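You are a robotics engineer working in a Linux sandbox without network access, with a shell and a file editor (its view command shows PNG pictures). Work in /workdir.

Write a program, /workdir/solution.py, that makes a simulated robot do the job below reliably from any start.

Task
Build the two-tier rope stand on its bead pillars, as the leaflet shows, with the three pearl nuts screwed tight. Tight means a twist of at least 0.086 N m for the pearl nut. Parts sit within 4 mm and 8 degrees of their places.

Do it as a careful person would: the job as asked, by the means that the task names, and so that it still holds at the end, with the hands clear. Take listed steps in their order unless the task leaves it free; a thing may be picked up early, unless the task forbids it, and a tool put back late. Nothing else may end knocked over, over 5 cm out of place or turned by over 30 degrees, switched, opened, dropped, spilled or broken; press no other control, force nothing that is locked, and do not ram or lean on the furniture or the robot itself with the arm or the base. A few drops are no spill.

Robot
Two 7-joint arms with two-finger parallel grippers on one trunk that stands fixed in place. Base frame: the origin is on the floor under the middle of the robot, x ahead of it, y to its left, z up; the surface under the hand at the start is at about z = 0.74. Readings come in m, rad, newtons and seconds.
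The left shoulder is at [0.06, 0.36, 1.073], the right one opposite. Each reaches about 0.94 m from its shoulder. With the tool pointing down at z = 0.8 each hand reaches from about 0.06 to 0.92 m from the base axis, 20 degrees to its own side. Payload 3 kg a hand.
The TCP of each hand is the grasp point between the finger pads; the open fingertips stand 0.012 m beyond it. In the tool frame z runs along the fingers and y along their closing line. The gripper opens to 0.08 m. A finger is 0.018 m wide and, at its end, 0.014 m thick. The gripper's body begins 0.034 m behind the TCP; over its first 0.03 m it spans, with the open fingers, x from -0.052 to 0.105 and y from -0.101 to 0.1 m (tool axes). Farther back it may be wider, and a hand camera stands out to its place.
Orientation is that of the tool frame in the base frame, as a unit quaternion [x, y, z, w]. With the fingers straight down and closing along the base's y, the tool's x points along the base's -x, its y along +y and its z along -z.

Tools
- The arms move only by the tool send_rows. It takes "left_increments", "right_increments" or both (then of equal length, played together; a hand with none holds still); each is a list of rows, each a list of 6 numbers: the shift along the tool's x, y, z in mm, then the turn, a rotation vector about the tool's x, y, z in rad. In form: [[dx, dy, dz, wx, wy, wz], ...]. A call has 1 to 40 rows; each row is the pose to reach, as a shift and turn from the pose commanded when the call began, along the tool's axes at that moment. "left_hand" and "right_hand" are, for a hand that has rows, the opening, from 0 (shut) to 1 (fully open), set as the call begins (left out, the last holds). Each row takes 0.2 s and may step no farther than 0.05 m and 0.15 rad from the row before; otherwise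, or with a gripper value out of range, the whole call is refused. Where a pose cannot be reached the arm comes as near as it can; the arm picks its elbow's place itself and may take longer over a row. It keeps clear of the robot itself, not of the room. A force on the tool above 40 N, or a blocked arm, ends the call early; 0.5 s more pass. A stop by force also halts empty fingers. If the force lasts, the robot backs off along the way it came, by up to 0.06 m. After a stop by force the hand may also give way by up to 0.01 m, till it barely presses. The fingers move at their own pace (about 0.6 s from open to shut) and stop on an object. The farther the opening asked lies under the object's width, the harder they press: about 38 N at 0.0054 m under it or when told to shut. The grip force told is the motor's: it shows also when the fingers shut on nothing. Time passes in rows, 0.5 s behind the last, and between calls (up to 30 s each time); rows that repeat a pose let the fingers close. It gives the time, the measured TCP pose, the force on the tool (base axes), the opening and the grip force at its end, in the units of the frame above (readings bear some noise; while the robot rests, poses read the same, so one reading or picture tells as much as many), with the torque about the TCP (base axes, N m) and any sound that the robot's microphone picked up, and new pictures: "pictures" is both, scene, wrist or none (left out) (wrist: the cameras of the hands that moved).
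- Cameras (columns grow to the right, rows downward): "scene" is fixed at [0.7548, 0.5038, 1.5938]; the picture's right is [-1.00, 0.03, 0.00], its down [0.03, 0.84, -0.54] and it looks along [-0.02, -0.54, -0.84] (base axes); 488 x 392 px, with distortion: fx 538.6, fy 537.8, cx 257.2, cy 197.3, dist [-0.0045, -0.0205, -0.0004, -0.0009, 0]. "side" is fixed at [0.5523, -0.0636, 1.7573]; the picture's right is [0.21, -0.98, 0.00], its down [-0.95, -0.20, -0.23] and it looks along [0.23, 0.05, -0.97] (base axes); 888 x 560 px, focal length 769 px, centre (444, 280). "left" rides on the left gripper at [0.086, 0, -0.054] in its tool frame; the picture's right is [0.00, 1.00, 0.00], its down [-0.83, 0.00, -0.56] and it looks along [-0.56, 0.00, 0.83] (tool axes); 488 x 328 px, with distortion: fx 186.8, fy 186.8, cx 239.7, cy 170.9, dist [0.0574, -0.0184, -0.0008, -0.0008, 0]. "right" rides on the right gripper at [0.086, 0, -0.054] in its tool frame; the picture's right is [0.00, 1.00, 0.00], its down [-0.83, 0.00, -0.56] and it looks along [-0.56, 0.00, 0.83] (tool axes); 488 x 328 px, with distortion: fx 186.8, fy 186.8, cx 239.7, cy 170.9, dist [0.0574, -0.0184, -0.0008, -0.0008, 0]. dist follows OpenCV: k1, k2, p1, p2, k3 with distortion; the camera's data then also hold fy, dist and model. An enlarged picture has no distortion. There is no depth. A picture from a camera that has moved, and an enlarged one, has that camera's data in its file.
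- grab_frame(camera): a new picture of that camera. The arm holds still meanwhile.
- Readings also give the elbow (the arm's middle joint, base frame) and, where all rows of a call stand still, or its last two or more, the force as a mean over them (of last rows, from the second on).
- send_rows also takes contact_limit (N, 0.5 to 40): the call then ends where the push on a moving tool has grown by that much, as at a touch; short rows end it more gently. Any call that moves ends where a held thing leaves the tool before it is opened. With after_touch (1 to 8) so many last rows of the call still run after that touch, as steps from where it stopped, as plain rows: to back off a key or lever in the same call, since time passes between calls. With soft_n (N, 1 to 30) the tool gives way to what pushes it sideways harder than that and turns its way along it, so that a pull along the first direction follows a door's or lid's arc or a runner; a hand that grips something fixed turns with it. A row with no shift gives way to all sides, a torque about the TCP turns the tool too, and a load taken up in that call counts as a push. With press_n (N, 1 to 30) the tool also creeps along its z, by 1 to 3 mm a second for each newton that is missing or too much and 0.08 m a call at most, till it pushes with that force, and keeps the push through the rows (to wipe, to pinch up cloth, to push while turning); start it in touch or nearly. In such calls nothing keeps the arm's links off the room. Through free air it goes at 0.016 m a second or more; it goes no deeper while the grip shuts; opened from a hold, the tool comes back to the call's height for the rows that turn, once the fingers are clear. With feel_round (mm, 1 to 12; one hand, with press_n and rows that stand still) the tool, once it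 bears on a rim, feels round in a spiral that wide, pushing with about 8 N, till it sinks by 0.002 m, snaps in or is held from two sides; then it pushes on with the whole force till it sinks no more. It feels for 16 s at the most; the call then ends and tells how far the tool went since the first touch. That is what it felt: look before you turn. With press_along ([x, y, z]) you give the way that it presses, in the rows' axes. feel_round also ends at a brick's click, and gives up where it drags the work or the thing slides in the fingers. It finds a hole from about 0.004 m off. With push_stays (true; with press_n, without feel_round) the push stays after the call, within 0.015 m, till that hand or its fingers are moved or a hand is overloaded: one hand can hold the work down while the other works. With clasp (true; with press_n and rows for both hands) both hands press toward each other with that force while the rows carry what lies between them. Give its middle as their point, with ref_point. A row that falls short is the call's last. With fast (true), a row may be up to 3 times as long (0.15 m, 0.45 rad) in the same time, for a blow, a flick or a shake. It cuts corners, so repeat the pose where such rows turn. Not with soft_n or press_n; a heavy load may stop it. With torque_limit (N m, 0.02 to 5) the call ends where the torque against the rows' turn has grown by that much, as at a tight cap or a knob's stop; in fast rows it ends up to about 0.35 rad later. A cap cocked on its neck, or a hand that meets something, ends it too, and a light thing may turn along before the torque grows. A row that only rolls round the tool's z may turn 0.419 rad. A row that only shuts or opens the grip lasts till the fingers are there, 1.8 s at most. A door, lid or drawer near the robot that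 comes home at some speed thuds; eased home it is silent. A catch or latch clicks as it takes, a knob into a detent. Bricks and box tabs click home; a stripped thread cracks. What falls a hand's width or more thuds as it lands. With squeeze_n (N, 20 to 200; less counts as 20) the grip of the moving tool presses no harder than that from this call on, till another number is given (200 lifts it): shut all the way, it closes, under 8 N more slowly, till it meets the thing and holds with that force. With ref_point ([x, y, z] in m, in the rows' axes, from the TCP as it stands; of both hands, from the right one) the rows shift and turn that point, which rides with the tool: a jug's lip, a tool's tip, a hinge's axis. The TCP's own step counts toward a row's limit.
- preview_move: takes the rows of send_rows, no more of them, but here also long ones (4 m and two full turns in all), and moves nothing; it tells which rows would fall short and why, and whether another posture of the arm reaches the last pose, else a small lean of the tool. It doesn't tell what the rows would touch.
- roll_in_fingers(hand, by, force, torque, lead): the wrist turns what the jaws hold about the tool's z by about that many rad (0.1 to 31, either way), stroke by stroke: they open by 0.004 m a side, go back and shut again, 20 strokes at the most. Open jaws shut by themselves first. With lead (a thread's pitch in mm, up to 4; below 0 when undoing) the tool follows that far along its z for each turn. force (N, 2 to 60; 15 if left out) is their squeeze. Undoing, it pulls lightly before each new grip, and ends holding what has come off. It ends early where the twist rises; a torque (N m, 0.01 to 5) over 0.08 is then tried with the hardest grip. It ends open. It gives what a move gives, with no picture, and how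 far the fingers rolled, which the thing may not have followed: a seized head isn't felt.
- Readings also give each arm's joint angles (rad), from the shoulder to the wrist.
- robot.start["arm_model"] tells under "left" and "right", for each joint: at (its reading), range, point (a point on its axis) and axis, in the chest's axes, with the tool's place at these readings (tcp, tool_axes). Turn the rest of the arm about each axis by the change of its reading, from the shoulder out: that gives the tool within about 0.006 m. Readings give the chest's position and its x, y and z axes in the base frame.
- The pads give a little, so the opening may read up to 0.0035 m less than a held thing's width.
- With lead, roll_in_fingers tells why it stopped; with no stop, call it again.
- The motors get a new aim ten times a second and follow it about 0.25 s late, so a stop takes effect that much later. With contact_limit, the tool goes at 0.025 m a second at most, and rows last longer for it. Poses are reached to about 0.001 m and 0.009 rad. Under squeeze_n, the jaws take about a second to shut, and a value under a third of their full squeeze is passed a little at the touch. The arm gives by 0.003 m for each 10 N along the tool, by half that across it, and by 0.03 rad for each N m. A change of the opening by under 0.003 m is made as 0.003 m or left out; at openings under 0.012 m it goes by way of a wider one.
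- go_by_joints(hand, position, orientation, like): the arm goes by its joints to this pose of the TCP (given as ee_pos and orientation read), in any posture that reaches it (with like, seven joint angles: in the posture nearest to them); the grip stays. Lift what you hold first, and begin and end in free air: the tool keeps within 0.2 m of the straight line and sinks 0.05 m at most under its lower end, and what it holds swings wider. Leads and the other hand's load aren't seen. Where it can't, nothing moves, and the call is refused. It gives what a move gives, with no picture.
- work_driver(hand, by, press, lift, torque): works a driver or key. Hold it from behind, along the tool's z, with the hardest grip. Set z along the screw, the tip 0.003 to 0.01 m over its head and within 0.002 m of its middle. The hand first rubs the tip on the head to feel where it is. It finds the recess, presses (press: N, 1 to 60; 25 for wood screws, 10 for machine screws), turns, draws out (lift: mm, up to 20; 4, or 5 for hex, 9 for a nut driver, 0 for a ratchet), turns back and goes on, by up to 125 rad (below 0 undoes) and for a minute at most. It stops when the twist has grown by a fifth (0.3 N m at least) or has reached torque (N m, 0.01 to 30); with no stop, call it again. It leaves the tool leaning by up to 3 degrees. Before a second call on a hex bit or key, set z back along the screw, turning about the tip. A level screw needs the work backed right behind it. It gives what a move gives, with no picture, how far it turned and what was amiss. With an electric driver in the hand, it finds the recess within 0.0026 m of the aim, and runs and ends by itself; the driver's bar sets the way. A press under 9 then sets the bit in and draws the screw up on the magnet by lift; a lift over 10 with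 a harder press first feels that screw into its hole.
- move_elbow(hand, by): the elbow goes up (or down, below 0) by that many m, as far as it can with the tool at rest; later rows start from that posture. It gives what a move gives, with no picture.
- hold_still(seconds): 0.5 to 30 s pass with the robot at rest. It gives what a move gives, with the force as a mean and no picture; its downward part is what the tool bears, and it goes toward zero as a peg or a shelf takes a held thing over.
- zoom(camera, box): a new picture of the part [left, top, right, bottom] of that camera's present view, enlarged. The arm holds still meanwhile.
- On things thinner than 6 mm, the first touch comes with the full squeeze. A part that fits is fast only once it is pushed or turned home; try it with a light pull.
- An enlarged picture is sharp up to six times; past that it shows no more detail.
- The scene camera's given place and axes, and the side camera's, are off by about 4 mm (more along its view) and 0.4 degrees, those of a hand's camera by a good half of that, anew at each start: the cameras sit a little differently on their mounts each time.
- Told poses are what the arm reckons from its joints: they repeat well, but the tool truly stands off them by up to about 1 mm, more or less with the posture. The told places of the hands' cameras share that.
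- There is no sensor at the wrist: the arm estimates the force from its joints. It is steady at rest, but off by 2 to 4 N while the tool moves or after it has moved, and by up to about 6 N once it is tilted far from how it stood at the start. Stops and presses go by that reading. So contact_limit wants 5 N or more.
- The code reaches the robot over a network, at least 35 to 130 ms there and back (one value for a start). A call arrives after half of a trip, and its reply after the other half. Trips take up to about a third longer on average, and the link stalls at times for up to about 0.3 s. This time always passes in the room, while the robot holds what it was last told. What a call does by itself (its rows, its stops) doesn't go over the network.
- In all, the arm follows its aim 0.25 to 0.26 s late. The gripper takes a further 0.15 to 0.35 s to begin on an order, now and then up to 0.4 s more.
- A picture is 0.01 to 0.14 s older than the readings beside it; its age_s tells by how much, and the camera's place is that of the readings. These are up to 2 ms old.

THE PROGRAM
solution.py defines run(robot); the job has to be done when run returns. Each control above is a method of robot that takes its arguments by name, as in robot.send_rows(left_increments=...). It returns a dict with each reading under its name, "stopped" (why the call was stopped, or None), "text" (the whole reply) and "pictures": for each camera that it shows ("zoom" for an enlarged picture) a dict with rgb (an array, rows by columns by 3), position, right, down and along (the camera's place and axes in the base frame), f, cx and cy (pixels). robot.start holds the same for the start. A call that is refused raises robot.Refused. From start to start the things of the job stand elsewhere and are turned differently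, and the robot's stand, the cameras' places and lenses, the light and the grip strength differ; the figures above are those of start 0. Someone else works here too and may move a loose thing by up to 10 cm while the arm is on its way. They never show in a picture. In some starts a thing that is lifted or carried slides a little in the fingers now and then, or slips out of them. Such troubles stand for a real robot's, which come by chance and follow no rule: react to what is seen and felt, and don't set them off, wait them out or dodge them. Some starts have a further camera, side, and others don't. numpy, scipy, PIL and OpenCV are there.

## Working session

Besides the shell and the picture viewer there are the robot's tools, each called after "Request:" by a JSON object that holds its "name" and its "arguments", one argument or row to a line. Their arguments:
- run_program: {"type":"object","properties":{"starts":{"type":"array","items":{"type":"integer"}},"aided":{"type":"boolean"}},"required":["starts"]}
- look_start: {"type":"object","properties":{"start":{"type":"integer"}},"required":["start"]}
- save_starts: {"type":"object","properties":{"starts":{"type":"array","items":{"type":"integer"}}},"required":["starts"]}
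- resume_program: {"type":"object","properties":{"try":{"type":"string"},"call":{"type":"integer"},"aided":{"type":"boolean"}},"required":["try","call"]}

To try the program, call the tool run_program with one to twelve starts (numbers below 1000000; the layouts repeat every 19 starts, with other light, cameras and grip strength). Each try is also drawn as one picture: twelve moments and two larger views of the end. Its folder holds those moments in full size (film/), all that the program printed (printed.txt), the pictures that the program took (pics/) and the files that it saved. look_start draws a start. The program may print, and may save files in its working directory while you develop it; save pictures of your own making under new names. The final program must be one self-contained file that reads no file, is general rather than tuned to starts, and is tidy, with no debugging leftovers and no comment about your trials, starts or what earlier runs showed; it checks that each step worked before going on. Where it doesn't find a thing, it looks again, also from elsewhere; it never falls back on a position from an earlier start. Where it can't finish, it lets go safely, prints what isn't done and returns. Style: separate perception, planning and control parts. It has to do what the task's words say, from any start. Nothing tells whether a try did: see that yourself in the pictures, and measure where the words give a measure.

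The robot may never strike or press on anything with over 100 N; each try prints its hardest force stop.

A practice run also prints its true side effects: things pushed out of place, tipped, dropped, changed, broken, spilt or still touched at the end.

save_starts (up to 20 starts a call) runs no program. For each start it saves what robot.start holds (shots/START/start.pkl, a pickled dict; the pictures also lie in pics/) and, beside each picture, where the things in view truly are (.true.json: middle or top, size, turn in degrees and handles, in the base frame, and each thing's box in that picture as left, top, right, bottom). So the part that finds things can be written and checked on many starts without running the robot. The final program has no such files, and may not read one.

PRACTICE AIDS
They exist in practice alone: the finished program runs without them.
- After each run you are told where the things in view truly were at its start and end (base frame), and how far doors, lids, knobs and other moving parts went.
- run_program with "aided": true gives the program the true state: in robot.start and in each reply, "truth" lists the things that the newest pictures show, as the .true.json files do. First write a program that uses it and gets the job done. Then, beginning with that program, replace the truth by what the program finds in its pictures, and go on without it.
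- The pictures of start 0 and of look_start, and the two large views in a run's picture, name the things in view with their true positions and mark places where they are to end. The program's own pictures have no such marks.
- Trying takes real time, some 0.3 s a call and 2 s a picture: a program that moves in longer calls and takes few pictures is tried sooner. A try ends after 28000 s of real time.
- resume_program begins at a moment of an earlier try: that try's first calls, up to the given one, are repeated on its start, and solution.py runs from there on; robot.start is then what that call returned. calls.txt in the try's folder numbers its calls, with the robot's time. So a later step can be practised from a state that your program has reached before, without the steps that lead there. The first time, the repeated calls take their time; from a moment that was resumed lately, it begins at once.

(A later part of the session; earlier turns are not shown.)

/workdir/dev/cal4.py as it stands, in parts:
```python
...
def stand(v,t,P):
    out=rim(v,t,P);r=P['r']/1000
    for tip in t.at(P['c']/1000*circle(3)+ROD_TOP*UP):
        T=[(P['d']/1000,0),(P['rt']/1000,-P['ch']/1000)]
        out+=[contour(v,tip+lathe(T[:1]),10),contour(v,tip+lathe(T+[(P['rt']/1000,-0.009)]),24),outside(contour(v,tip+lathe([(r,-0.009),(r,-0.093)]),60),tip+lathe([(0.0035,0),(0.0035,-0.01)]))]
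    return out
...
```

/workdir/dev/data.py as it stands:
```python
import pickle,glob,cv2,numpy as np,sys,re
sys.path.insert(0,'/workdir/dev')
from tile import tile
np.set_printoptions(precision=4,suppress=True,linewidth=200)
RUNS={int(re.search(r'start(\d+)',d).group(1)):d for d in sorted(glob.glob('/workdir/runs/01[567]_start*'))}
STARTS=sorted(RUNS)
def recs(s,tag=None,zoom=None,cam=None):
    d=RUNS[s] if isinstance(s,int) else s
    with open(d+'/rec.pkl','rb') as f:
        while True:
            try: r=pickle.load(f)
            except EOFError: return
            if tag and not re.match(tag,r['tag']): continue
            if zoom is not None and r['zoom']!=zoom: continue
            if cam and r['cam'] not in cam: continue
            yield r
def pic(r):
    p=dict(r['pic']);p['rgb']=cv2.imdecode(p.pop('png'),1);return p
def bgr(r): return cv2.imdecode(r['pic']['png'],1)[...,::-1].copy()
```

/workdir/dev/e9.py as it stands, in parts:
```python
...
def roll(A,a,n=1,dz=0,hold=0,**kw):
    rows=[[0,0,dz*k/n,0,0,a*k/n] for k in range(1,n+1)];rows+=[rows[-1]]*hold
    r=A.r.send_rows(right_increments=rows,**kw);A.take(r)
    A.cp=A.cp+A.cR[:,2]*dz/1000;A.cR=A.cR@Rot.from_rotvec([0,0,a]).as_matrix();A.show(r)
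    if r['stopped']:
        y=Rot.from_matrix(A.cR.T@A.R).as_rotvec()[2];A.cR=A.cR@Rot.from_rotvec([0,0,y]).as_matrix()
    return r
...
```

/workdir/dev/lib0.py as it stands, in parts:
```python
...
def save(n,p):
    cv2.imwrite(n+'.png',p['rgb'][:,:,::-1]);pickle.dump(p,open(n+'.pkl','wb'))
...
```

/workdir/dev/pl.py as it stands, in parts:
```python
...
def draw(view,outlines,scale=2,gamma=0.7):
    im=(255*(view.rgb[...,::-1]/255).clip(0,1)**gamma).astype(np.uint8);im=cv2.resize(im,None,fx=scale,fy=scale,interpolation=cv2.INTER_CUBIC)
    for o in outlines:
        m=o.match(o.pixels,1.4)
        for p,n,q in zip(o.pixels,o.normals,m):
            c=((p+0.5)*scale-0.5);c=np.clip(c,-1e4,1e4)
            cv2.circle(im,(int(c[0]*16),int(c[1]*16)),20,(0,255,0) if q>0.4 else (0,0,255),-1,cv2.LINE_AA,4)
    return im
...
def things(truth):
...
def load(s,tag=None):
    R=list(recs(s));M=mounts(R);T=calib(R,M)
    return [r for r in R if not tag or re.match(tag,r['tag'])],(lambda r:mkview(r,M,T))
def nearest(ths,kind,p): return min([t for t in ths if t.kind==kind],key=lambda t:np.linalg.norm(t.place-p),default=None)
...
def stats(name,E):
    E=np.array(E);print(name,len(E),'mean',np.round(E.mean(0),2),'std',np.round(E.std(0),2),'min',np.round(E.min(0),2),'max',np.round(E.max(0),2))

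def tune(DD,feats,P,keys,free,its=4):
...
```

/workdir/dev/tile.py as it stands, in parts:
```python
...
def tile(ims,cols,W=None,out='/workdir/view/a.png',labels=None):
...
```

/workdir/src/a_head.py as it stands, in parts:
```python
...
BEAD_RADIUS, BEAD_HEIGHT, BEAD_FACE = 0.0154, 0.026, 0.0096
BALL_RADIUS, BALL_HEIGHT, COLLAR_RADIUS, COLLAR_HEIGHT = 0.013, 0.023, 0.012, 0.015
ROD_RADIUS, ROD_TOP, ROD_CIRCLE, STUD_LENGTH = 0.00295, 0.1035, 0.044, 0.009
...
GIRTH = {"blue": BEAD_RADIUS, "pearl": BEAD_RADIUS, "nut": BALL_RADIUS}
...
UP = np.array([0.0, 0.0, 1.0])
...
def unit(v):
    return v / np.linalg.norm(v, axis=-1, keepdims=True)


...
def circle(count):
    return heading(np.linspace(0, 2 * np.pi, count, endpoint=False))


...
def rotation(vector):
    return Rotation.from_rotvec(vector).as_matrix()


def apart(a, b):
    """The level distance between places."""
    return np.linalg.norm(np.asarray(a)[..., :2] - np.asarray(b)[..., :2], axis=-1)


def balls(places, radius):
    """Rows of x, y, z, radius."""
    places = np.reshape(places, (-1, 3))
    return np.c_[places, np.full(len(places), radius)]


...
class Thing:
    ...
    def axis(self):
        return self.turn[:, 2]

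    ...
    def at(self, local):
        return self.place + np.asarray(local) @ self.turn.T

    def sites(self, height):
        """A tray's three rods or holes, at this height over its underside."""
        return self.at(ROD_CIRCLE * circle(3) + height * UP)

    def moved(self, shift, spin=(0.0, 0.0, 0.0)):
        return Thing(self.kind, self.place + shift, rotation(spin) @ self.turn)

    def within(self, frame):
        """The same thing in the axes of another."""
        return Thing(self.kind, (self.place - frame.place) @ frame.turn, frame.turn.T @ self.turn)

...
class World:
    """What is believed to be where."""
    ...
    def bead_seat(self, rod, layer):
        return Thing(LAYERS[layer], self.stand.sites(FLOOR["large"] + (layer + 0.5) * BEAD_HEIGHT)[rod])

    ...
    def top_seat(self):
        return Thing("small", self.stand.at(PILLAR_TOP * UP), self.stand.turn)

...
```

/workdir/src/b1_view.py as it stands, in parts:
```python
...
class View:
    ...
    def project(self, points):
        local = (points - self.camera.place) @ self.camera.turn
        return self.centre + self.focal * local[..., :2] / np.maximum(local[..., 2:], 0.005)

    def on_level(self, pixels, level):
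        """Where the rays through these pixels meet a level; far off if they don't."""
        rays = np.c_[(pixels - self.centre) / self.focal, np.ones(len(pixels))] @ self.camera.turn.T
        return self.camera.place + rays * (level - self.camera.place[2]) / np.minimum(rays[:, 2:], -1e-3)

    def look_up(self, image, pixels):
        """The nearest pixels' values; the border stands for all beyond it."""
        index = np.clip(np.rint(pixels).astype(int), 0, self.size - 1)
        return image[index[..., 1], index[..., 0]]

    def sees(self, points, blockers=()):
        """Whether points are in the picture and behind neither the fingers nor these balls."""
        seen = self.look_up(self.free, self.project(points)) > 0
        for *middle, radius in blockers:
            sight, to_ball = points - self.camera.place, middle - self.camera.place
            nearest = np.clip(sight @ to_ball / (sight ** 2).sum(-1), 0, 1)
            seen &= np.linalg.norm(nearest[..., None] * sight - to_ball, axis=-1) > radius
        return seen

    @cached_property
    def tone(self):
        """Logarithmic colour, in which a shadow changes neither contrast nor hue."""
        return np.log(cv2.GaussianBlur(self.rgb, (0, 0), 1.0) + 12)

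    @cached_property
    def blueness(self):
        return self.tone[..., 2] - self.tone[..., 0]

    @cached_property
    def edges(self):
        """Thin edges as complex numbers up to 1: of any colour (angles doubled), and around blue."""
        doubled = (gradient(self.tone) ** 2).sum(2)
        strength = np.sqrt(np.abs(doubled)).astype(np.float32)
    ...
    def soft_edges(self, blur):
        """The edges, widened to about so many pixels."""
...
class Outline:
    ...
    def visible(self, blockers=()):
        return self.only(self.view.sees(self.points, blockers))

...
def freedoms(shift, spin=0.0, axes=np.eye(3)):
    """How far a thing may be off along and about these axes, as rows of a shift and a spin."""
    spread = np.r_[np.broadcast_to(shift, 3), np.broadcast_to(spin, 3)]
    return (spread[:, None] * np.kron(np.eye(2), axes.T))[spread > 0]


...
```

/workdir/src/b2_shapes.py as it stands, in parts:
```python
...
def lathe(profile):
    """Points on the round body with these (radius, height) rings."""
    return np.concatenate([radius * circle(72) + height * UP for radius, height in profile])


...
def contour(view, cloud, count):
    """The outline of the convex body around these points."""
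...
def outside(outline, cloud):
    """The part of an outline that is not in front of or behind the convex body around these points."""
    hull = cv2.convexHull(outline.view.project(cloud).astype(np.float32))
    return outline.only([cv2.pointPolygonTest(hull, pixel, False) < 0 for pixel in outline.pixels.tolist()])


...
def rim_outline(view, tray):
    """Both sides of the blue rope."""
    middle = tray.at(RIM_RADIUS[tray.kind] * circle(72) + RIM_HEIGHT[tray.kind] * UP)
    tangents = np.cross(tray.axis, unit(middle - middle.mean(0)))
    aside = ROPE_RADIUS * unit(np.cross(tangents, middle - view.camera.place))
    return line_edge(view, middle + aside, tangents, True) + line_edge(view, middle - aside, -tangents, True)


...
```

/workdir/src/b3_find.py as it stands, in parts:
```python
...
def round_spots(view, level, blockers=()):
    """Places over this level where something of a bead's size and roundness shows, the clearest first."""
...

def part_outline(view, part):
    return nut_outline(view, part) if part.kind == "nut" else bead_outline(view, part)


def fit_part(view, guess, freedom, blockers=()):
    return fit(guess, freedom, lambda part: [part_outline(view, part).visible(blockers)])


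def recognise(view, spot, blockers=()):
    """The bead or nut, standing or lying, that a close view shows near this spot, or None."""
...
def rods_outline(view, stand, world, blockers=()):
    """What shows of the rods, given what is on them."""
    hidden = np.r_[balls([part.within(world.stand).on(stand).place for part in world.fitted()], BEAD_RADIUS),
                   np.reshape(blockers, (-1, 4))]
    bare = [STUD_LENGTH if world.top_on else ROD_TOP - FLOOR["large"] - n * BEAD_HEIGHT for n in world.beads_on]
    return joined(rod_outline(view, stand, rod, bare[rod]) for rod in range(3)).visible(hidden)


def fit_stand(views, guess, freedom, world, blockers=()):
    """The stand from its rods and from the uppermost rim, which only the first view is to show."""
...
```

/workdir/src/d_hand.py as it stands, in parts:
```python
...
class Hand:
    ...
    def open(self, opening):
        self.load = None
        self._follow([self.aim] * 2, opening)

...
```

View /workdir/start0/pics/000_side.png

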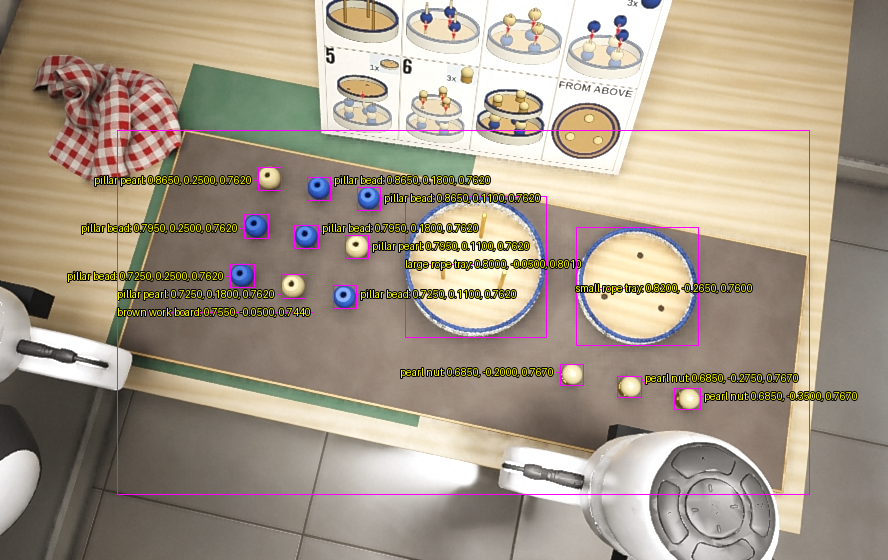

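View /workdir/view/a.png

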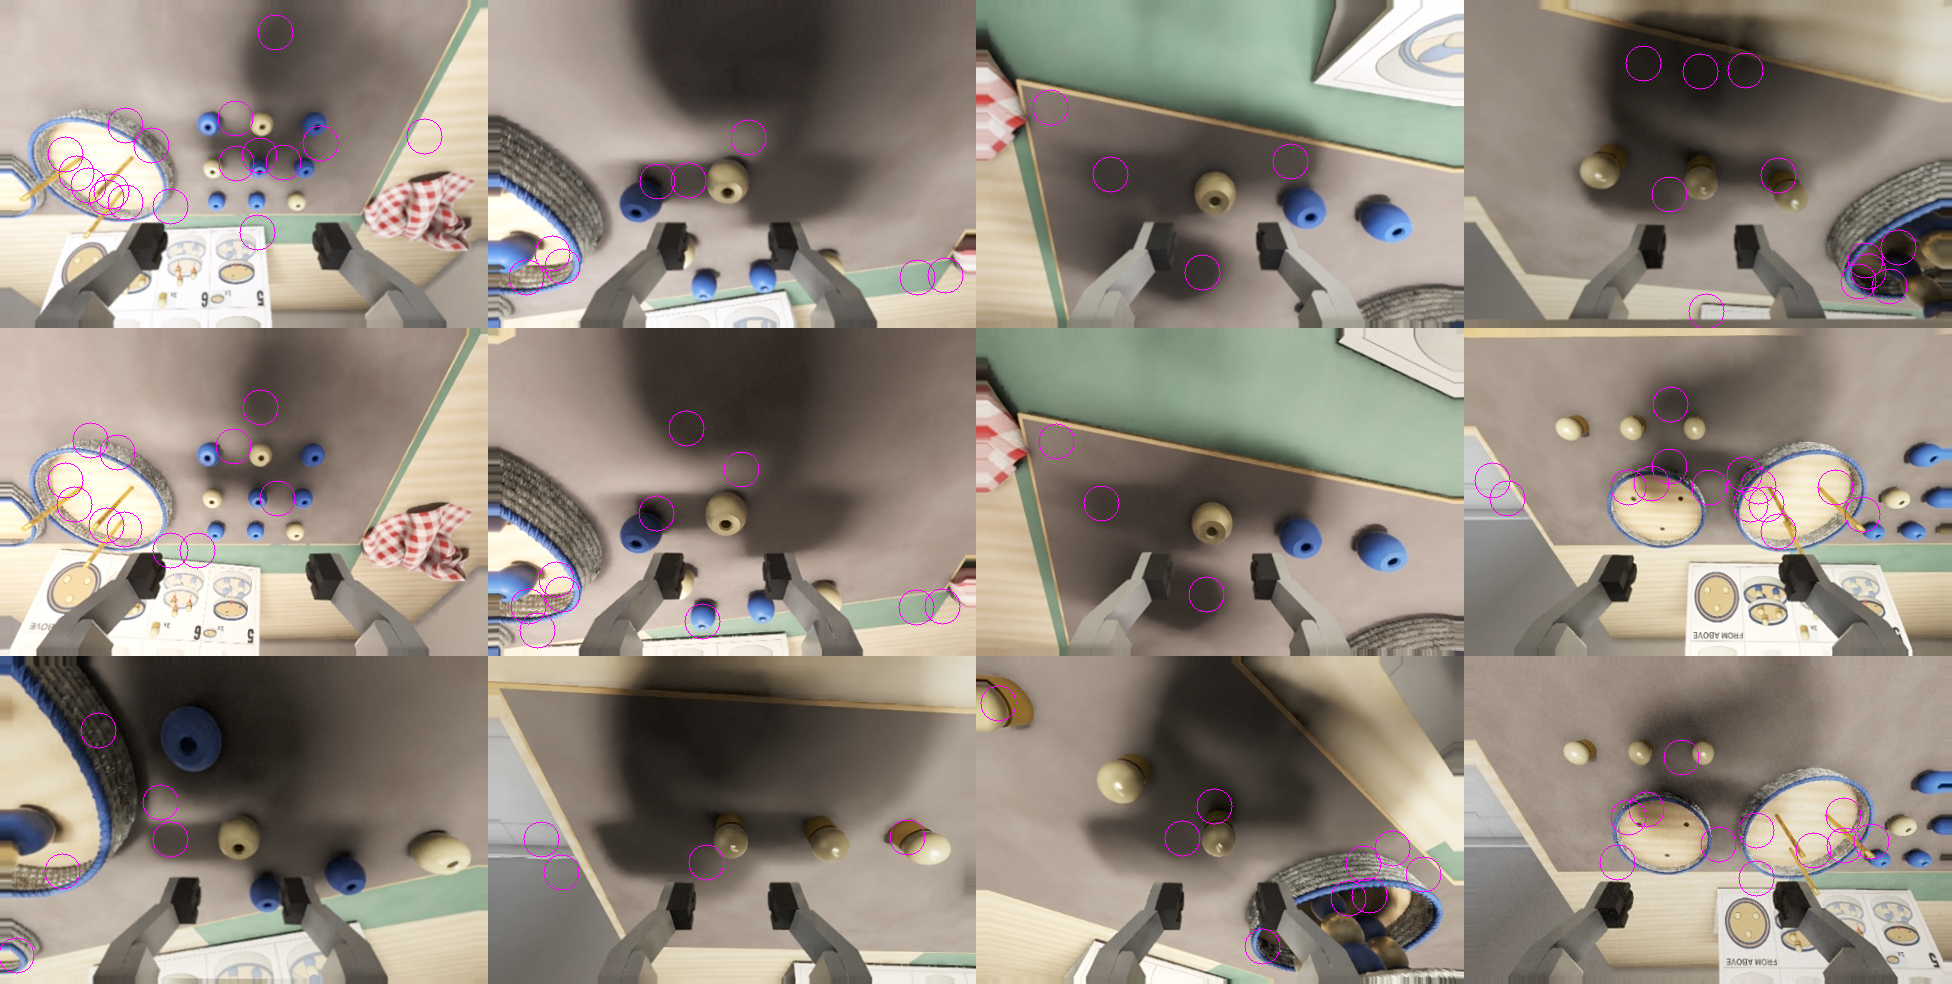

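```bash
cd /workdir; cat > dev/t3.py <<'EOF'
exec(open('dev/pl.py').read())
import time,pickle
def spots2(view, level, blockers=()):
    pixels = np.mgrid[4:view.size[0] - 4:1.5, 4:view.size[1] - 4:1.5].reshape(2, -1).T
    places = view.on_level(pixels, level + BEAD_RADIUS)
    places = places[np.linalg.norm(places - view.camera.place, axis=1) < SIGHT]
    places = places[view.sees(places, blockers)]
    sight = unit(places - view.camera.place)
    aside = unit(np.cross(sight, view.camera.turn[:, 1]))
    around = circle(20)[:, :2] @ np.stack([aside, np.cross(sight, aside)], 1)
    merit = np.zeros(len(places))
    for radius in (BEAD_RADIUS, BALL_RADIUS + 0.0005):
        ring = view.project(places[:, None] + radius * around)
        along = (np.roll(ring, 1, 1) - np.roll(ring, -1, 1)) @ [1, 1j]
        found = view.look_up(view.soft_edges(1.4)[..., 0] * view.free, ring)
        merit = np.maximum(merit, -(found * np.abs(along) ** 2 / along ** 2).real.mean(1))
    spots = []
    while merit.max(initial=0) > 0.3:
        i=merit.argmax();p=places[i]
        inn=view.look_up(view.tone,view.project(p+np.r_[0.005*around[i],0.009*around[i]]));out=view.look_up(view.tone,view.project(p+0.021*around[i]))
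        ci=np.median(inn-inn.mean(1,keepdims=True),0);co=np.median(out-out.mean(1,keepdims=True),0)
        spots.append((p,merit[i],ci[2]-ci[0],ci[1]-ci[2],np.linalg.norm(ci-co),np.median(inn.mean(1))-np.median(out.mean(1))))
        merit[apart(places, p) < 0.02] = 0
    return spots
F=[]
for s in STARTS:
    R,V=load(s,'survey|hover_(pearl|nut)')
    for r in R:
        if r['zoom'] or not r['cam'] in('left','right'): continue
        v=V(r);ths=things(r['truth']);parts=[t for t in ths if t.kind in GIRTH]
        on=[t for t in parts if t.place[2]>0.7725 or any(apart(t.place,x.place)<0.06 for x in ths if x.kind=='large')]
        bl=balls([t.place for t in on],0.02);sp=[x for x in spots2(v,0.749,bl) if x[0][0]<0.95]
        P=np.reshape([x[0] for x in sp],(-1,3));lab=np.zeros(len(sp))
        for t in parts:
            if t in on: continue
            ring=t.place+0.017*circle(12)@v.camera.turn.T;vis=v.sees(ring,bl).all() and np.linalg.norm(t.place-v.camera.place)<0.33
            q=v.on_level(v.project(t.place[None]),0.749+BEAD_RADIUS)[0];d=apart(P,q)
            if len(d) and d.min()<0.01: lab[d.argmin()]={'blue':1,'pearl':2,'nut':3}[t.kind] if vis else -1
        F+=[(s,r['n'],l,*x[1:],np.linalg.norm(x[0]-v.camera.place)) for l,x in zip(lab,sp)]
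F=np.array(F);np.save('/tmp/F.npy',F)
for l in(0,1,2,3,-1):
    f=F[F[:,2]==l][:,3:];print(l,len(f));print(np.round(np.percentile(f,[0,1,5,50,95,99,100],axis=0).T,2))
EOF
python dev/t3.py
```

```text
0 1267
[[ 0.3   0.3   0.3   0.33  0.42  0.47  0.55]
 [-1.03 -0.74 -0.58 -0.22  0.01  0.17  1.12]
 [-0.68 -0.09  0.01  0.12  0.35  0.48  0.73]
 [ 0.    0.    0.    0.03  0.34  0.53  0.86]
 [-1.41 -1.19 -0.89 -0.06  0.49  0.71  0.84]
 [ 0.1   0.12  0.13  0.27  0.41  0.42  0.42]]
1 169
[[ 0.38  0.39  0.48  0.68  0.89  0.91  0.93]
 [ 0.54  0.58  0.6   0.91  1.12  1.22  1.25]
 [-0.76 -0.74 -0.7  -0.56 -0.41 -0.33 -0.28]
 [ 0.49  0.55  0.58  0.79  0.93  0.95  0.96]
 [-1.43 -1.35 -1.14 -0.28  0.31  0.36  0.39]
 [ 0.11  0.11  0.11  0.26  0.31  0.32  0.33]]
2 115
[[ 0.53  0.53  0.57  0.73  0.85  0.91  0.92]
 [-0.7  -0.67 -0.64 -0.48 -0.22 -0.14 -0.12]
 [ 0.11  0.15  0.19  0.36  0.45  0.46  0.47]
 [ 0.05  0.06  0.09  0.21  0.3   0.31  0.31]
 [ 0.05  0.18  0.22  0.55  1.08  1.13  1.14]
 [ 0.13  0.13  0.13  0.16  0.29  0.3   0.3 ]]
3 198
[[ 0.45  0.48  0.54  0.71  0.85  0.87  0.89]
 [-0.71 -0.68 -0.64 -0.49 -0.27 -0.2  -0.15]
 [ 0.16  0.18  0.22  0.36  0.43  0.44  0.46]
 [ 0.07  0.08  0.09  0.22  0.26  0.27  0.28]
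 [-0.69 -0.59 -0.45  0.44  0.76  0.9   0.98]
 [ 0.13  0.14  0.14  0.18  0.29  0.3   0.3 ]]
-1 145
[[ 0.35  0.37  0.4   0.59  0.76  0.8   0.81]
 [-0.55 -0.52 -0.42  0.87  1.12  1.16  1.18]
 [-0.7  -0.65 -0.63 -0.51  0.3   0.37  0.39]
 [ 0.05  0.06  0.08  0.72  0.88  0.92  0.93]
 [-1.31 -1.26 -0.89 -0.35  0.41  0.51  0.6 ]
 [ 0.15  0.16  0.16  0.33  0.42  0.42  0.42]]
```

```bash
cd /workdir; cut -c1-150 runs/018_start0/log.txt | sed -n '1p;8,34p'; grep -h -B3 -A0 "left the tool" runs/01[567]_start*/log.txt | cut -c1-170
```

```text
left [0.65 0.25 0.93 0.   0.   0.  ] miss [-0.3  0.5  0.5 -2.  -0.   0. ]
hold 6.8 ee-goal [-0.3  0.4 -0.3]
grab None cam-goal [ 0.52 -0.37  1.25] rot [ 0.63 -0.5   3.77]
left [ 0.72  0.25  0.9  -1.6   0.    0.  ] miss [ 0.1   0.1   0.   -1.91  0.04 -2.83]
grab None cam-goal [ 0.32 -0.55  1.4 ] rot [ 1.93 -0.02  1.89]
grab None cam-goal [ 0.29 -0.36  1.3 ] rot [2.01 0.01 1.09]
still 11.2 ee-goal [0.1 0.2 0. ] cam-goal [ 0.29 -0.47  1.41] rot [ 1.49 -0.13 -0.94] mount [ 85.33   0.2  -55.42]
still 12.0 ee-goal [0.1 0.2 0. ] cam-goal [ 0.29 -0.47  1.41] rot [ 1.49 -0.13 -0.99] mount [ 85.33   0.21 -55.42]
still 12.8 ee-goal [0.1 0.2 0. ] cam-goal [ 0.29 -0.47  1.41] rot [ 1.54 -0.13 -0.99] mount [ 85.33   0.2  -55.42]
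hold 15.3 ee-goal [0.1 0.2 0. ]
grab None cam-goal [ 0.29 -0.47  1.41] rot [ 1.49 -0.13 -0.99]
left [ 0.72  0.25  0.88 -1.6   0.    0.  ] miss [ 0.    0.1   0.    3.74 -1.4  -1.43]
grab None cam-goal [ 0.23 -0.76  1.18] rot [ 1.49  0.14 -0.23]
grab None cam-goal [ 0.23 -0.65  1.18] rot [ 1.44  0.19 -0.23]
still 17.1 ee-goal [ 0.   0.2 -0.1] cam-goal [ 0.14 -0.66  1.3 ] rot [ 1.32 -0.02 -0.22] mount [ 85.14   0.16 -55.4 ]
still 17.9 ee-goal [ 0.   0.2 -0.1] cam-goal [ 0.14 -0.66  1.29] rot [ 1.35  0.01 -0.26] mount [ 85.15   0.16 -55.41]
still 18.7 ee-goal [ 0.   0.2 -0.1] cam-goal [ 0.14 -0.66  1.29] rot [ 1.35  0.01 -0.26] mount [ 85.15   0.16 -55.41]
hold 21.2 ee-goal [ 0.   0.2 -0.1]
grab None cam-goal [ 0.14 -0.66  1.29] rot [ 1.4   0.01 -0.26]
left [ 0.66  0.25  0.9  -3.    0.    0.  ] miss [-0.2   0.1   0.6  -5.53 -0.    0.  ]
grab None cam-goal [-0.05  0.    2.05] rot [-0.02 -0.59  6.39]
grab None cam-goal [-0.15  0.11  2.09] rot [-0.06 -1.01  5.33]
still 25.4 ee-goal [0.1 0.1 0.5] cam-goal [ 0.17 -0.07  1.9 ] rot [-0.5  -1.12  3.57] mount [ 86.03   0.18 -55.39]
still 26.2 ee-goal [0.1 0.1 0.5] cam-goal [ 0.17 -0.08  1.9 ] rot [-0.54 -1.13  3.54] mount [ 86.03   0.18 -55.39]
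still 27.0 ee-goal [0.1 0.1 0.6] cam-goal [ 0.17 -0.07  1.9 ] rot [-0.51 -1.01  3.57] mount [ 86.04   0.18 -55.28]
hold 29.5 ee-goal [0.1 0.1 0.6]
grab None cam-goal [ 0.16 -0.07  1.9 ] rot [-0.51 -1.05  3.57]
right [ 0.65 -0.25  0.93  0.    0.    0.  ] miss [ 0.5  0.5  0.3 -2.  -2.  -0. ]
[89]   62 72.4 l [0.7149, 0.2461, 0.7653] w 0.0441 0.0 f [0.7, 0.3, 0.9] q [0.0, 0.8, 0.1, 1.7, -0.2, 0.6, 0.1] {'contact_limit': 6.0} 
[93]   63 74.2 l [0.7149, 0.2461, 0.7655] w 0.0292 25.9 f [0.7, 0.3, 0.7] q [0.0, 0.8, 0.1, 1.7, -0.2, 0.6, 0.1] {'squeeze_n': 25, 'left_hand': 0.0} 
[95]   66 75.0 l [0.7142, 0.2464, 0.7851] w 0.0292 26.0 f [0.3, 0.7, -1.3] q [0.0, 0.8, 0.1, 1.7, -0.2, 0.7, 0.1] {} 
[99]   67 76.9 l [0.7147, 0.2467, 0.876] w 0.0139 0.0 f [0.6, -0.3, 0.2] q [-0.0, 0.6, 0.2, 1.8, -0.2, 0.8, 0.1] {} stopped in row 4 (left hand): the held thing left the 
[99] EVENT setback bead the left hand did not get there (stopped in row 4 (left hand): the held thing left the tool; the commanded pose is now the measured one)
--
[275]   176 188.2 l [0.7245, 0.1096, 0.7655] w 0.0442 0.0 f [1.2, 0.2, 0.9] q [0.1, 0.9, 0.3, 1.5, -0.3, 0.8, -0.5] {'contact_limit': 6.0} 
[280]   177 189.8 l [0.7245, 0.1096, 0.7655] w 0.0298 23.6 f [1.3, 0.2, 0.5] q [0.1, 0.9, 0.3, 1.5, -0.3, 0.8, -0.5] {'squeeze_n': 25, 'left_hand': 0.0} 
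[284]   180 190.7 l [0.7246, 0.1103, 0.7858] w 0.0298 23.9 f [0.0, 0.8, -1.5] q [0.1, 0.9, 0.3, 1.5, -0.3, 0.8, -0.5] {} 
[289]   181 192.8 l [0.7245, 0.1109, 0.8866] w 0.0225 0.0 f [-0.4, -0.3, -1.8] q [0.1, 0.7, 0.3, 1.5, -0.3, 0.9, -0.6] {} stopped in row 5 (left hand): the held thing lef
[289] EVENT setback bead the left hand did not get there (stopped in row 5 (left hand): the held thing left the tool; the commanded pose is now the measured one)
--
[392]   245 255.0 r [0.7449, -0.265, 0.7689] w 0.0239 0.0 f [0.4, 0.6, 0.7] q [-0.0, 0.9, 0.2, 1.6, -0.2, 0.7, -1.3] {'contact_limit': 6.0} 
[396]   246 256.5 r [0.7451, -0.2652, 0.7695] w 0.0064 41.1 f [0.7, 2.1, -0.1] q [-0.0, 0.9, 0.2, 1.6, -0.2, 0.7, -1.3] {'squeeze_n': 60, 'right_hand': 0.0} 
[402]   251 257.8 r [0.745, -0.2653, 0.7999] w 0.0064 40.5 f [0.3, -0.1, -1.2] q [-0.1, 0.8, 0.2, 1.6, -0.2, 0.8, -1.3] {} 
[408]   252 260.9 r [0.6613, -0.1031, 0.8928] w 0.0 31.5 f [-0.4, 1.8, 0.1] q [0.1, 0.6, 0.3, 1.8, -0.2, 0.8, -1.0] {} stopped in row 12 (right hand): the held thing left
[408] EVENT setback lid the right hand did not get there (stopped in row 12 (right hand): the held thing left the tool; the commanded pose is now the measured one)
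--
[414]   249 265.3 r [0.7327, -0.266, 0.7707] w 0.0236 0.0 f [-0.6, -1.2, 1.7] q [-0.0, 0.8, 0.2, 1.6, -0.2, 0.7, -1.3] {'contact_limit': 6.0} 
[418]   250 266.7 r [0.7327, -0.266, 0.7707] w 0.0064 44.0 f [-0.6, -1.4, 2.2] q [-0.0, 0.8, 0.2, 1.6, -0.2, 0.7, -1.3] {'squeeze_n': 60, 'right_hand': 0.0} 
[425]   255 268.2 r [0.7323, -0.266, 0.8003] w 0.0064 43.7 f [-0.5, -1.0, -0.7] q [-0.0, 0.8, 0.2, 1.7, -0.2, 0.7, -1.3] {} 
[428]   256 269.9 r [0.7314, -0.2665, 0.8924] w 0.0 30.0 f [0.1, 0.0, -0.4] q [-0.1, 0.6, 0.2, 1.7, -0.2, 0.9, -1.3] {} stopped in row 5 (right hand): the held thing left
[428] EVENT setback lid the right hand did not get there (stopped in row 5 (right hand): the held thing left the tool; the commanded pose is now the measured one)
--
[466]   293 281.8 r [0.7356, -0.035, 0.8873] w 0.0245 23.5 f [0.3, 0.6, -1.0] q [0.5, 0.8, -0.0, 1.3, 0.0, 1.0, 0.5] {} 
[467]   294 282.6 r [0.7346, -0.0351, 0.8882] w 0.0245 23.7 f [0.3, 0.2, -1.0] q [0.5, 0.8, -0.0, 1.3, 0.0, 1.0, 0.5] {} 
[469]   297 283.4 r [0.7349, -0.0352, 0.9018] w 0.0245 23.0 f [-1.0, -1.1, -0.6] q [0.5, 0.8, -0.0, 1.3, 0.0, 1.1, 0.5] {} 
[473]   298 285.7 r [0.706, -0.215, 0.9223] w 0.0161 0.1 f [-1.2, 0.5, -1.3] q [0.3, 0.5, -0.1, 1.8, 0.0, 0.9, 0.2] {} heard: thud|stopped in row 9 (right hand): the held
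[473] EVENT setback nut the right hand did not get there (stopped in row 9 (right hand): the held thing left the tool; the commanded pose is now the measured one)
--
[556] held nut err [ 0.5 -0.3  0.5] tilt 1 depth 0.004 yaw 38.64178221306284
[557]   338 330.9 r [0.672, -0.068, 0.8875] w 0.0241 22.1 f [-0.7, -0.9, 0.7] q [0.4, 0.6, 0.1, 1.7, -0.1, 0.8, -0.2] {} 
[560]   341 331.7 r [0.6717, -0.0683, 0.9031] w 0.0241 21.5 f [-0.1, -0.8, 0.0] q [0.4, 0.6, 0.1, 1.7, -0.1, 0.9, -0.2] {} 
[566]   342 334.6 r [0.6791, -0.2041, 0.8409] w 0.0122 0.0 f [-0.8, -0.3, 0.0] q [0.2, 0.6, 0.1, 1.9, -0.1, 0.7, -0.4] {} heard: thud|stopped in row 12 (right hand): the 
[566] EVENT setback nut the right hand did not get there (stopped in row 12 (right hand): the held thing left the tool; the commanded pose is now the measured one)
```

```bash
cd /workdir; python - <<'EOF'
import re
s=open('src/b3_find.py').read()
old=s[s.index("    merit = np.zeros(len(places))\n"):s.index("def part_outline")]
new='''    merit = np.zeros(len(places))
    for radius in (BEAD_RADIUS, BALL_RADIUS + 0.0005):
        ring = view.project(places[:, None] + radius * around)
        normals = 1j * (np.roll(ring, 1, 1) - np.roll(ring, -1, 1)) @ [1, 1j]
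        normals /= np.abs(normals)
        found = view.look_up(view.soft_edges(1.4) * view.free[..., None], ring)
        for match in (found[..., 0] / normals ** 2, found[..., 1] / normals):
            merit = np.maximum(merit, match.real.mean(1))
    spots = []
    while merit.max(initial=0) > 0.42:
        best = merit.argmax()
        hues = [view.look_up(view.hue, view.project(places[best] + radius * around[best])) for radius in (0.007, 0.021)]
        if np.linalg.norm(np.subtract(*np.median(hues, 1))) > 0.04:  # a shadow has the hue of what is around it
            spots.append(places[best])
        merit[apart(places, places[best]) < 0.022] = 0
    return spots


'''
s=s.replace(old,new);open('src/b3_find.py','w').write(s)
s=open('src/b1_view.py').read()
s=s.replace('''    @cached_property
    def blueness''','''    @cached_property
    def hue(self):
        return self.tone - self.tone.mean(2, keepdims=True)

    @cached_property
    def blueness''');open('src/b1_view.py','w').write(s)
EOF
python dev/t2.py
cat > dev/t4.py <<'EOF'
exec(open('dev/pl.py').read())
import time,collections
E=collections.defaultdict(list);t0=time.time();n=0;bad=[]
for s in STARTS:
    R,V=load(s,'hover_(pearl|nut|blue)')
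    for i,r in enumerate(R):
        if r['zoom'] or i+1>=len(R) or not R[i+1]['zoom']: continue
        if r['tag']=='hover_blue' and (s+i)%3: continue
        v=V(r);z=V(R[i+1]);kind=r['tag'][6:];ths=things(r['truth']);c=z.on_level(z.size[None]/2,0.764)[0];th=nearest(ths,kind,c)
        if th is None or apart(th.place,c)>0.02: continue
        sp=round_spots(v,0.749);sp=min(sp,key=lambda p:apart(p,th.place))
        p=recognise(z,sp);n+=1
        if p is None or p.kind!=kind or p.tilt>0.01: print(s,r['n'],kind,p and (p.kind,p.tilt));bad.append(draw(z,[part_outline(z,p)] if p else [],1));continue
        E[kind].append((p.place-th.place)*1000)
print(n,time.time()-t0)
for k in E: stats(k,E[k])
if bad: tile(bad[:8],4,400)
EOF
python dev/t4.py
```

```text
150 53.97435545921326 tp 482 fn 1 fp 63
spot 625 mean [2.35 1.  ] std [1.92 0.  ] min [0.13 1.  ] max [9.91 1.  ]
large left 19 mean [ 1.    0.15 -1.35  0.07  0.81] std [0.   0.57 0.64 0.69 0.02] min [ 1.   -0.65 -2.6  -1.11  0.76] max [1.   1.36 0.07 1.3  0.83]
large right 19 mean [ 0.   -0.25 -0.22 -0.1   0.83] std [0.   0.49 0.81 0.75 0.01] min [ 0.   -0.96 -1.67 -1.52  0.8 ] max [0.   0.78 1.47 1.18 0.86]
small left 19 mean [  1.     5.88 158.89  -8.67   0.15] std [ 0.   14.13 30.11  1.13  0.01] min [  1.    -4.74  31.5  -11.08   0.13] max [  1.    63.61 169.36  -6.64   0.17]
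small right 19 mean [ 0.    0.28 11.85 -1.24  0.8 ] std [ 0.    1.71 55.29  0.86  0.15] min [ 0.   -6.7  -2.24 -2.71  0.16] max [  0.     1.62 246.39   1.61   0.87]
149 63.76213192939758
blue 39 mean [-0.23 -0.04  0.82] std [0.5  0.75 0.37] min [-1.66 -1.98  0.13] max [0.99 1.31 1.69]
pearl 57 mean [-0.06 -0.22  0.44] std [0.59 0.71 0.38] min [-1.65 -2.12 -0.46] max [1.2  1.5  1.32]
nut 53 mean [ 0.72  0.09 -0.18] std [0.43 0.57 0.32] min [ 0.   -1.19 -0.77] max [1.68 1.27 0.8 ]
```

```bash
cd /workdir; cat > dev/t5.py <<'EOF'
exec(open('dev/pl.py').read())
import time,collections
E=collections.defaultdict(list);t0=time.time();n=0;ims=[];rng=np.random.default_rng(1)
def world_of(ths):
    W=World(0.749);W.stand=nearest(ths,'large',0)
    if W.stand is None: return None
    W.beads_on=[sum(apart(t.place,p)<0.004 and t.place[2]<0.835 for t in ths if t.kind in('blue','pearl')) for p in W.stand.sites(0)]
    top=nearest(ths,'small',0);W.top_on=top is not None and apart(top.place,W.stand.place)<0.005
    return W
for s in STARTS[::2]:
    R,V=load(s,'held_(pearl|nut|blue)')
    for i,r in enumerate(R):
        if r['zoom'] or i+2>=len(R) or not R[i+2]['zoom']: continue
        v,zb,zs=V(r),V(R[i+1]),V(R[i+2]);kind=r['tag'].split('_')[1];k=int(r['tag'][-1]);ths=things(r['truth']);W=world_of(ths)
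        if W is None: continue
        if kind=='nut': W.beads_on=[3,3,3];W.top_on=True
        th=nearest(ths,kind,v.tool.place)
        g=th.moved(rng.normal(0,0.001,3));fr=freedoms([0.002,0.0007,0.002],[0.01,0.05,0],v.tool.turn)
        p,q=fit_part(zb,g,fr)
        bl=balls([p.place],0.017) if kind!='nut' else balls([p.place,p.at([0,0,-0.014])],0.016)
        g=W.stand.moved(rng.normal(0,[0.0015,0.0015,0.0005]),rng.normal(0,0.01)*UP)
        for name,vs in(('wide+zoom',[v,zs]),('all',[v,zs,zb])):
            st,qs=fit_stand(vs,g,freedoms([0.003,0.003,0.001],[0,0,0.02]),W,bl)
            kk=apart(W.stand.sites(0),th.place).argmin()
            drop=BALL_HEIGHT if kind=='nut' else BEAD_HEIGHT/2
            rel=(st.sites(ROD_TOP)[kk]-p.at([0,0,-drop]))-(W.stand.sites(ROD_TOP)[kk]-th.at([0,0,-drop]))
            Y=rotation(np.arctan2(v.tool.turn[1,0],v.tool.turn[0,0])*UP)
            E[kind+' '+name].append(np.r_[rel@Y*1000,(p.place-th.place)@Y*1000,(st.sites(ROD_TOP)[kk]-W.stand.sites(ROD_TOP)[kk])@Y*1000,np.degrees(p.tilt),q,qs])
        if s in(0,2) and k==s//2 and len(ims)<12 and (s==0 or kind!='blue'):
            ims+=[draw(v,[rim_outline(v,W.top_seat().within(W.stand).on(st) if W.top_on else st).visible(bl),rods_outline(v,st,W,bl)],1),draw(zs,[rods_outline(zs,st,W,bl)],1),draw(zb,[part_outline(zb,p).visible(),rods_outline(zb,st,W,bl)],1)]
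print(time.time()-t0)
for k in sorted(E): stats(k,E[k])
tile(ims[:12],3,440)
EOF
python dev/t5.py
```

```text
47.20475149154663
blue all 60 mean [ 0.03 -0.01  0.03 -0.66  0.18  0.31 -0.63  0.18  0.33  0.31  0.73  0.66] std [0.62 0.47 0.39 0.68 0.75 0.48 0.66 0.62 0.39 0.2  0.08 0.06] min [-1.64 -1.2  -0.88 -2.16 -1.48 -0.64 -2.4  -1.59 -0.42  0.05  0.21  0.53] max [1.71 1.72 1.21 2.12 1.97 1.53 0.94 1.56 1.21 1.16 0.83 0.78]
blue wide+zoom 60 mean [ 0.05  0.12 -0.13 -0.66  0.18  0.31 -0.61  0.31  0.18  0.31  0.73  0.66] std [0.63 0.55 0.42 0.68 0.75 0.48 0.66 0.6  0.37 0.2  0.08 0.05] min [-1.66 -1.06 -1.05 -2.16 -1.48 -0.64 -2.37 -1.5  -0.56  0.05  0.21  0.55] max [1.42 2.03 0.9  2.12 1.97 1.53 1.07 1.61 0.88 1.16 0.83 0.78]
nut all 27 mean [ 1.06  0.05  0.12 -0.42  0.17 -0.16 -0.22  0.23 -0.02  2.16  0.75  0.6 ] std [0.48 0.56 0.59 0.51 0.44 0.41 0.4  0.65 0.44 1.03 0.04 0.05] min [ 0.14 -0.84 -1.75 -2.07 -0.73 -0.91 -1.54 -1.21 -1.78  0.31  0.65  0.5 ] max [1.99 1.35 0.97 0.63 1.3  0.6  0.4  1.21 0.56 4.32 0.82 0.69]
nut wide+zoom 27 mean [ 1.02  0.13 -0.07 -0.42  0.17 -0.16 -0.26  0.31 -0.2   2.16  0.75  0.57] std [0.51 0.52 0.46 0.51 0.44 0.41 0.41 0.64 0.31 1.03 0.04 0.05] min [ 0.09 -0.68 -1.03 -2.07 -0.73 -0.91 -1.41 -1.19 -0.96  0.31  0.65  0.47] max [1.96 1.33 0.83 0.63 1.3  0.6  0.4  1.27 0.3  4.32 0.82 0.68]
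pearl all 30 mean [ 0.04  0.01  0.05 -0.68  0.22  0.34 -0.62  0.22  0.4   0.29  0.7   0.65] std [0.54 0.44 0.31 0.7  0.72 0.42 0.51 0.66 0.44 0.14 0.07 0.03] min [-0.76 -0.77 -0.54 -2.54 -1.58 -0.49 -1.82 -1.79 -0.32  0.07  0.6   0.58] max [1.19 0.77 0.93 0.51 1.51 1.16 0.44 1.56 1.56 0.63 0.86 0.7 ]
pearl wide+zoom 30 mean [ 0.04  0.13 -0.17 -0.68  0.22  0.34 -0.61  0.34  0.17  0.29  0.7   0.65] std [0.55 0.49 0.3  0.7  0.72 0.42 0.53 0.65 0.38 0.14 0.07 0.03] min [-0.87 -0.63 -0.94 -2.54 -1.58 -0.49 -1.93 -1.58 -0.53  0.07  0.6   0.59] max [1.22 0.95 0.41 0.51 1.51 1.16 0.46 1.61 1.04 0.63 0.86 0.69]
```

View /workdir/view/a.png

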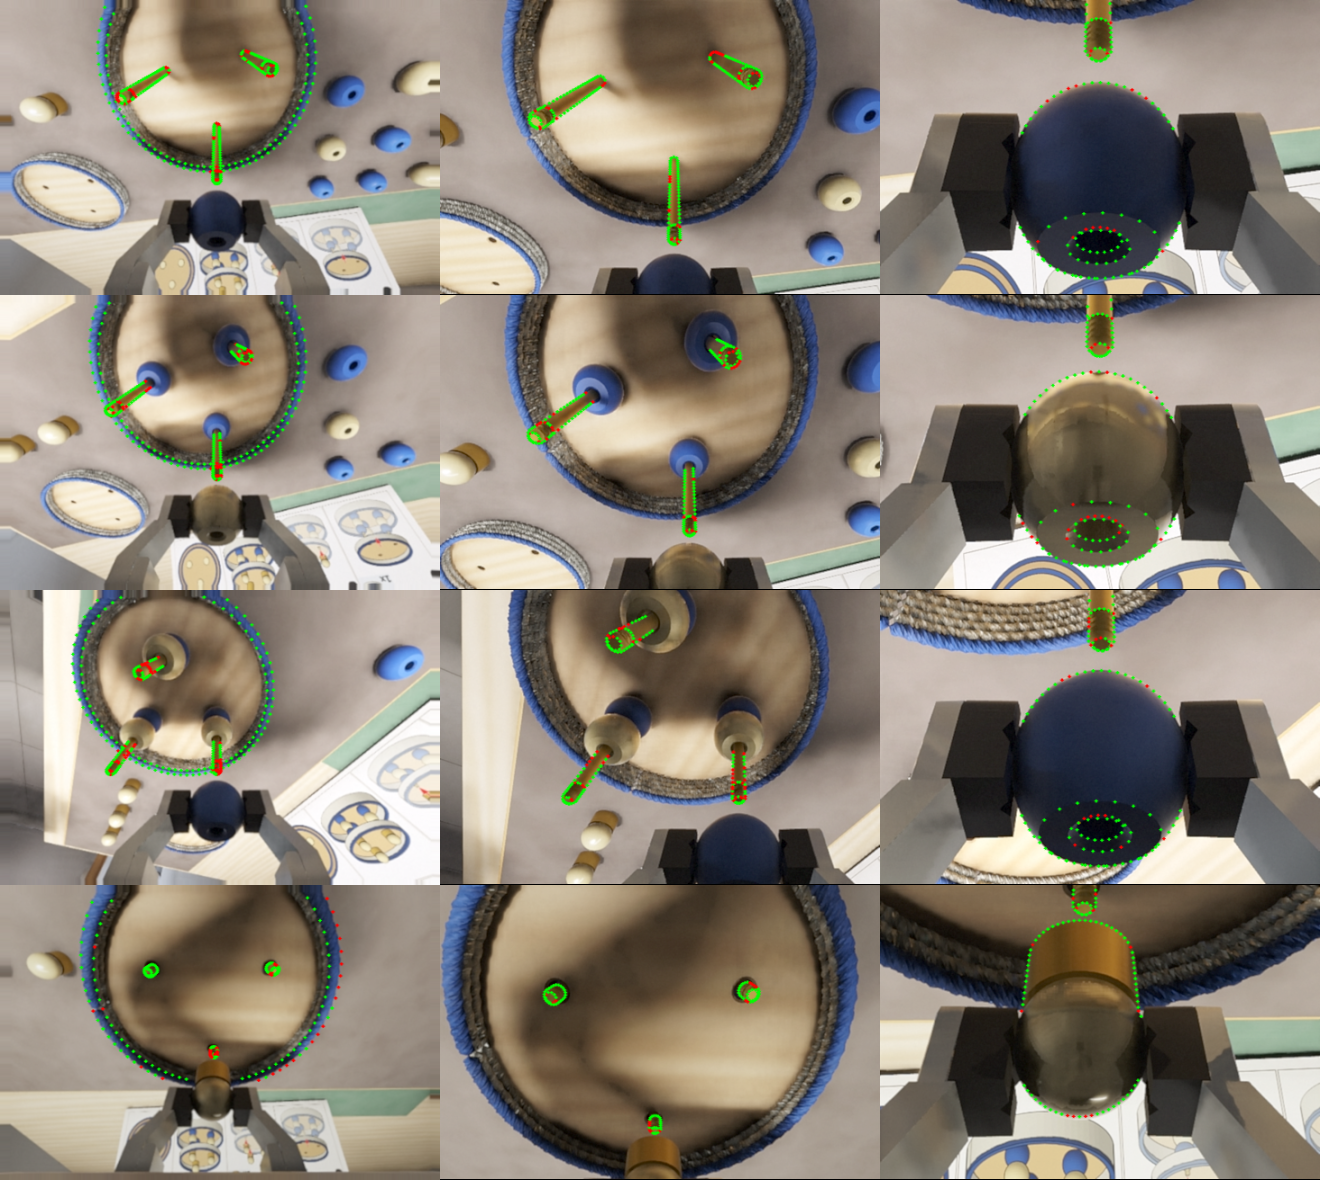

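```bash
cd /workdir; cat > dev/t6.py <<'EOF'
exec(open('dev/pl.py').read())
DD=[];T=[]
for s in STARTS[::2]:
    R,V=load(s,'held_nut|gripped_nut|hover_nut')
    for i,r in enumerate(R):
        if r['zoom'] or i+1>=len(R) or not R[i+1]['zoom']: continue
        z=V(R[i+1]);c=z.tool.place if r['tag'][:2]!='ho' else z.on_level(z.size[None]/2,0.77)[0];th=nearest(things(r['truth']),'nut',c)
        if th is None: continue
        tt=min([t for t in r['truth'] if t['name']=='pearl nut'],key=lambda t:np.linalg.norm(t['centre']-th.place))
        p,q=fit_part(z,th,freedoms([0.002,0.001,0.002],[0.01,0.05,0],z.tool.turn))
        T.append((r['tag'][:4],tt['tilt'],np.degrees(p.axis@z.tool.turn[:,0]),q))
        if r['tag'][:2]=='gr' or r['tag'][:2]=='ho': DD.append([[z],th,th])
for k in('hove','grip','held'): stats(k,[t[1:] for t in T if t[0]==k])
def feats(v,t,P):
    ball=t.at(lathe((P['R']*np.cos(a)/1000,P['R']*np.sin(a)/1000) for a in np.linspace(-1.5,1.5,25)))
    col=t.at(lathe([((P['c0']-0.5)/1000,-P['H']/1000),(P['c0']/1000,(0.5-P['H'])/1000),(P['c1']/1000,-0.008)]))
    return [outside(contour(v,ball,72),col),outside(contour(v,col,72),ball)]
tune(DD,feats,dict(R=13.0,c0=12.0,c1=12.0,H=23.0),['c0','c1','H'],freedoms(0.002))
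EOF
python dev/t6.py
cat > dev/t7.py <<'EOF'
exec(open('dev/pl.py').read())
import collections
E=collections.defaultdict(list);ims=[]
for s in STARTS[::2]:
    R,V=load(s,'placed|held_(blue|pearl)')
    for i,r in enumerate(R):
        if r['zoom'] or i+1>=len(R) or not R[i+1]['zoom']: continue
        placed=r['tag'][0]=='p';ths=things(r['truth']);W=World(0.749);W.stand=nearest(ths,'large',0);z=V(R[i+1 if placed else i+2])
        if W.stand is None: continue
        k=apart(W.stand.sites(0),z.tool.place).argmin();n=sum(apart(t.place,W.stand.sites(0)[k])<0.004 and t.place[2]<0.835 for t in ths if t.kind in('blue','pearl'))
        if placed: n=int(r['tag'][-1])-1
        if n>2: continue
        seat=W.bead_seat(k,n)
        bl=() if placed else balls([z.tool.place],0.022)
        p,q=fit_part(z,seat,freedoms([0.001,0.001,0.0015]),bl)
        col=np.median(z.look_up(z.blueness,z.project(seat.place+0.008*circle(12)@z.camera.turn.T)))
        E[('placed' if placed else 'absent',n)].append(np.r_[(p.place-seat.place)*1000,q,col])
        if s==2 and placed and k!=2: ims.append(draw(z,[part_outline(z,p).visible()],1))
for k in sorted(E): stats(str(k),E[k])
tile(ims[:6],3,400)
EOF
python dev/t7.py
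```

```text
hove 27 mean [0.   0.27 0.85] std [0.   0.33 0.03] min [ 0.   -0.67  0.78] max [0.   0.82 0.92]
grip 27 mean [0.04 0.58 0.81] std [0.19 0.68 0.04] min [ 0.   -0.15  0.69] max [1.   3.3  0.87]
held 27 mean [0.33 1.79 0.75] std [0.47 1.21 0.04] min [0.   0.15 0.66] max [1.   4.24 0.82]
{'R': 13.0, 'c0': 12.056, 'c1': 12.007, 'H': 23.239} 0.334
{'R': 13.0, 'c0': 12.051, 'c1': 11.994, 'H': 23.236} 0.321
{'R': 13.0, 'c0': 12.051, 'c1': 11.99, 'H': 23.236} 0.325
{'R': 13.0, 'c0': 12.049, 'c1': 11.99, 'H': 23.244} 0.323
err 54 mean [ 0.57 -0.05 -0.08  0.    0.    0.    0.82] std [0.43 0.49 0.29 0.   0.   0.   0.05] min [-0.05 -1.2  -0.82  0.    0.    0.    0.69] max [2.4  1.07 0.41 0.   0.   0.   0.92]
('absent', np.int64(0)) 30 mean [-0.24 -0.05 -0.23 -0.08 -0.59] std [0.68 0.97 0.67 0.02 0.09] min [-1.71 -1.62 -1.55 -0.13 -0.73] max [ 1.03  1.6   1.34 -0.03 -0.35]
('absent', np.int64(1)) 30 mean [ 1.29 -0.04 -0.21  0.04 -0.06] std [1.43 0.91 1.94 0.09 0.34] min [-2.21 -2.12 -3.5  -0.07 -0.54] max [4.33 1.81 2.33 0.26 0.94]
('absent', np.int64(2)) 30 mean [ 1.68  0.51 -1.02  0.17 -0.54] std [1.88 1.14 2.05 0.12 0.08] min [-1.91 -2.07 -5.59  0.01 -0.67] max [ 5.03  2.37  2.26  0.45 -0.33]
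('placed', 0) 30 mean [ 0.63 -0.27 -0.47  0.61  0.88] std [0.44 0.56 0.35 0.03 0.12] min [-0.12 -1.46 -1.41  0.56  0.6 ] max [1.45 1.56 0.44 0.66 1.12]
('placed', 1) 30 mean [-0.22 -0.31  0.7   0.58 -0.53] std [0.69 0.72 0.5  0.06 0.1 ] min [-1.63 -2.16 -0.61  0.46 -0.69] max [ 1.19  0.75  1.48  0.67 -0.29]
('placed', 2) 30 mean [-0.65 -0.36  0.11  0.65  0.87] std [0.81 0.65 0.59 0.05 0.21] min [-1.93 -2.05 -1.13  0.52  0.5 ] max [0.59 0.65 1.48 0.75 1.13]
```

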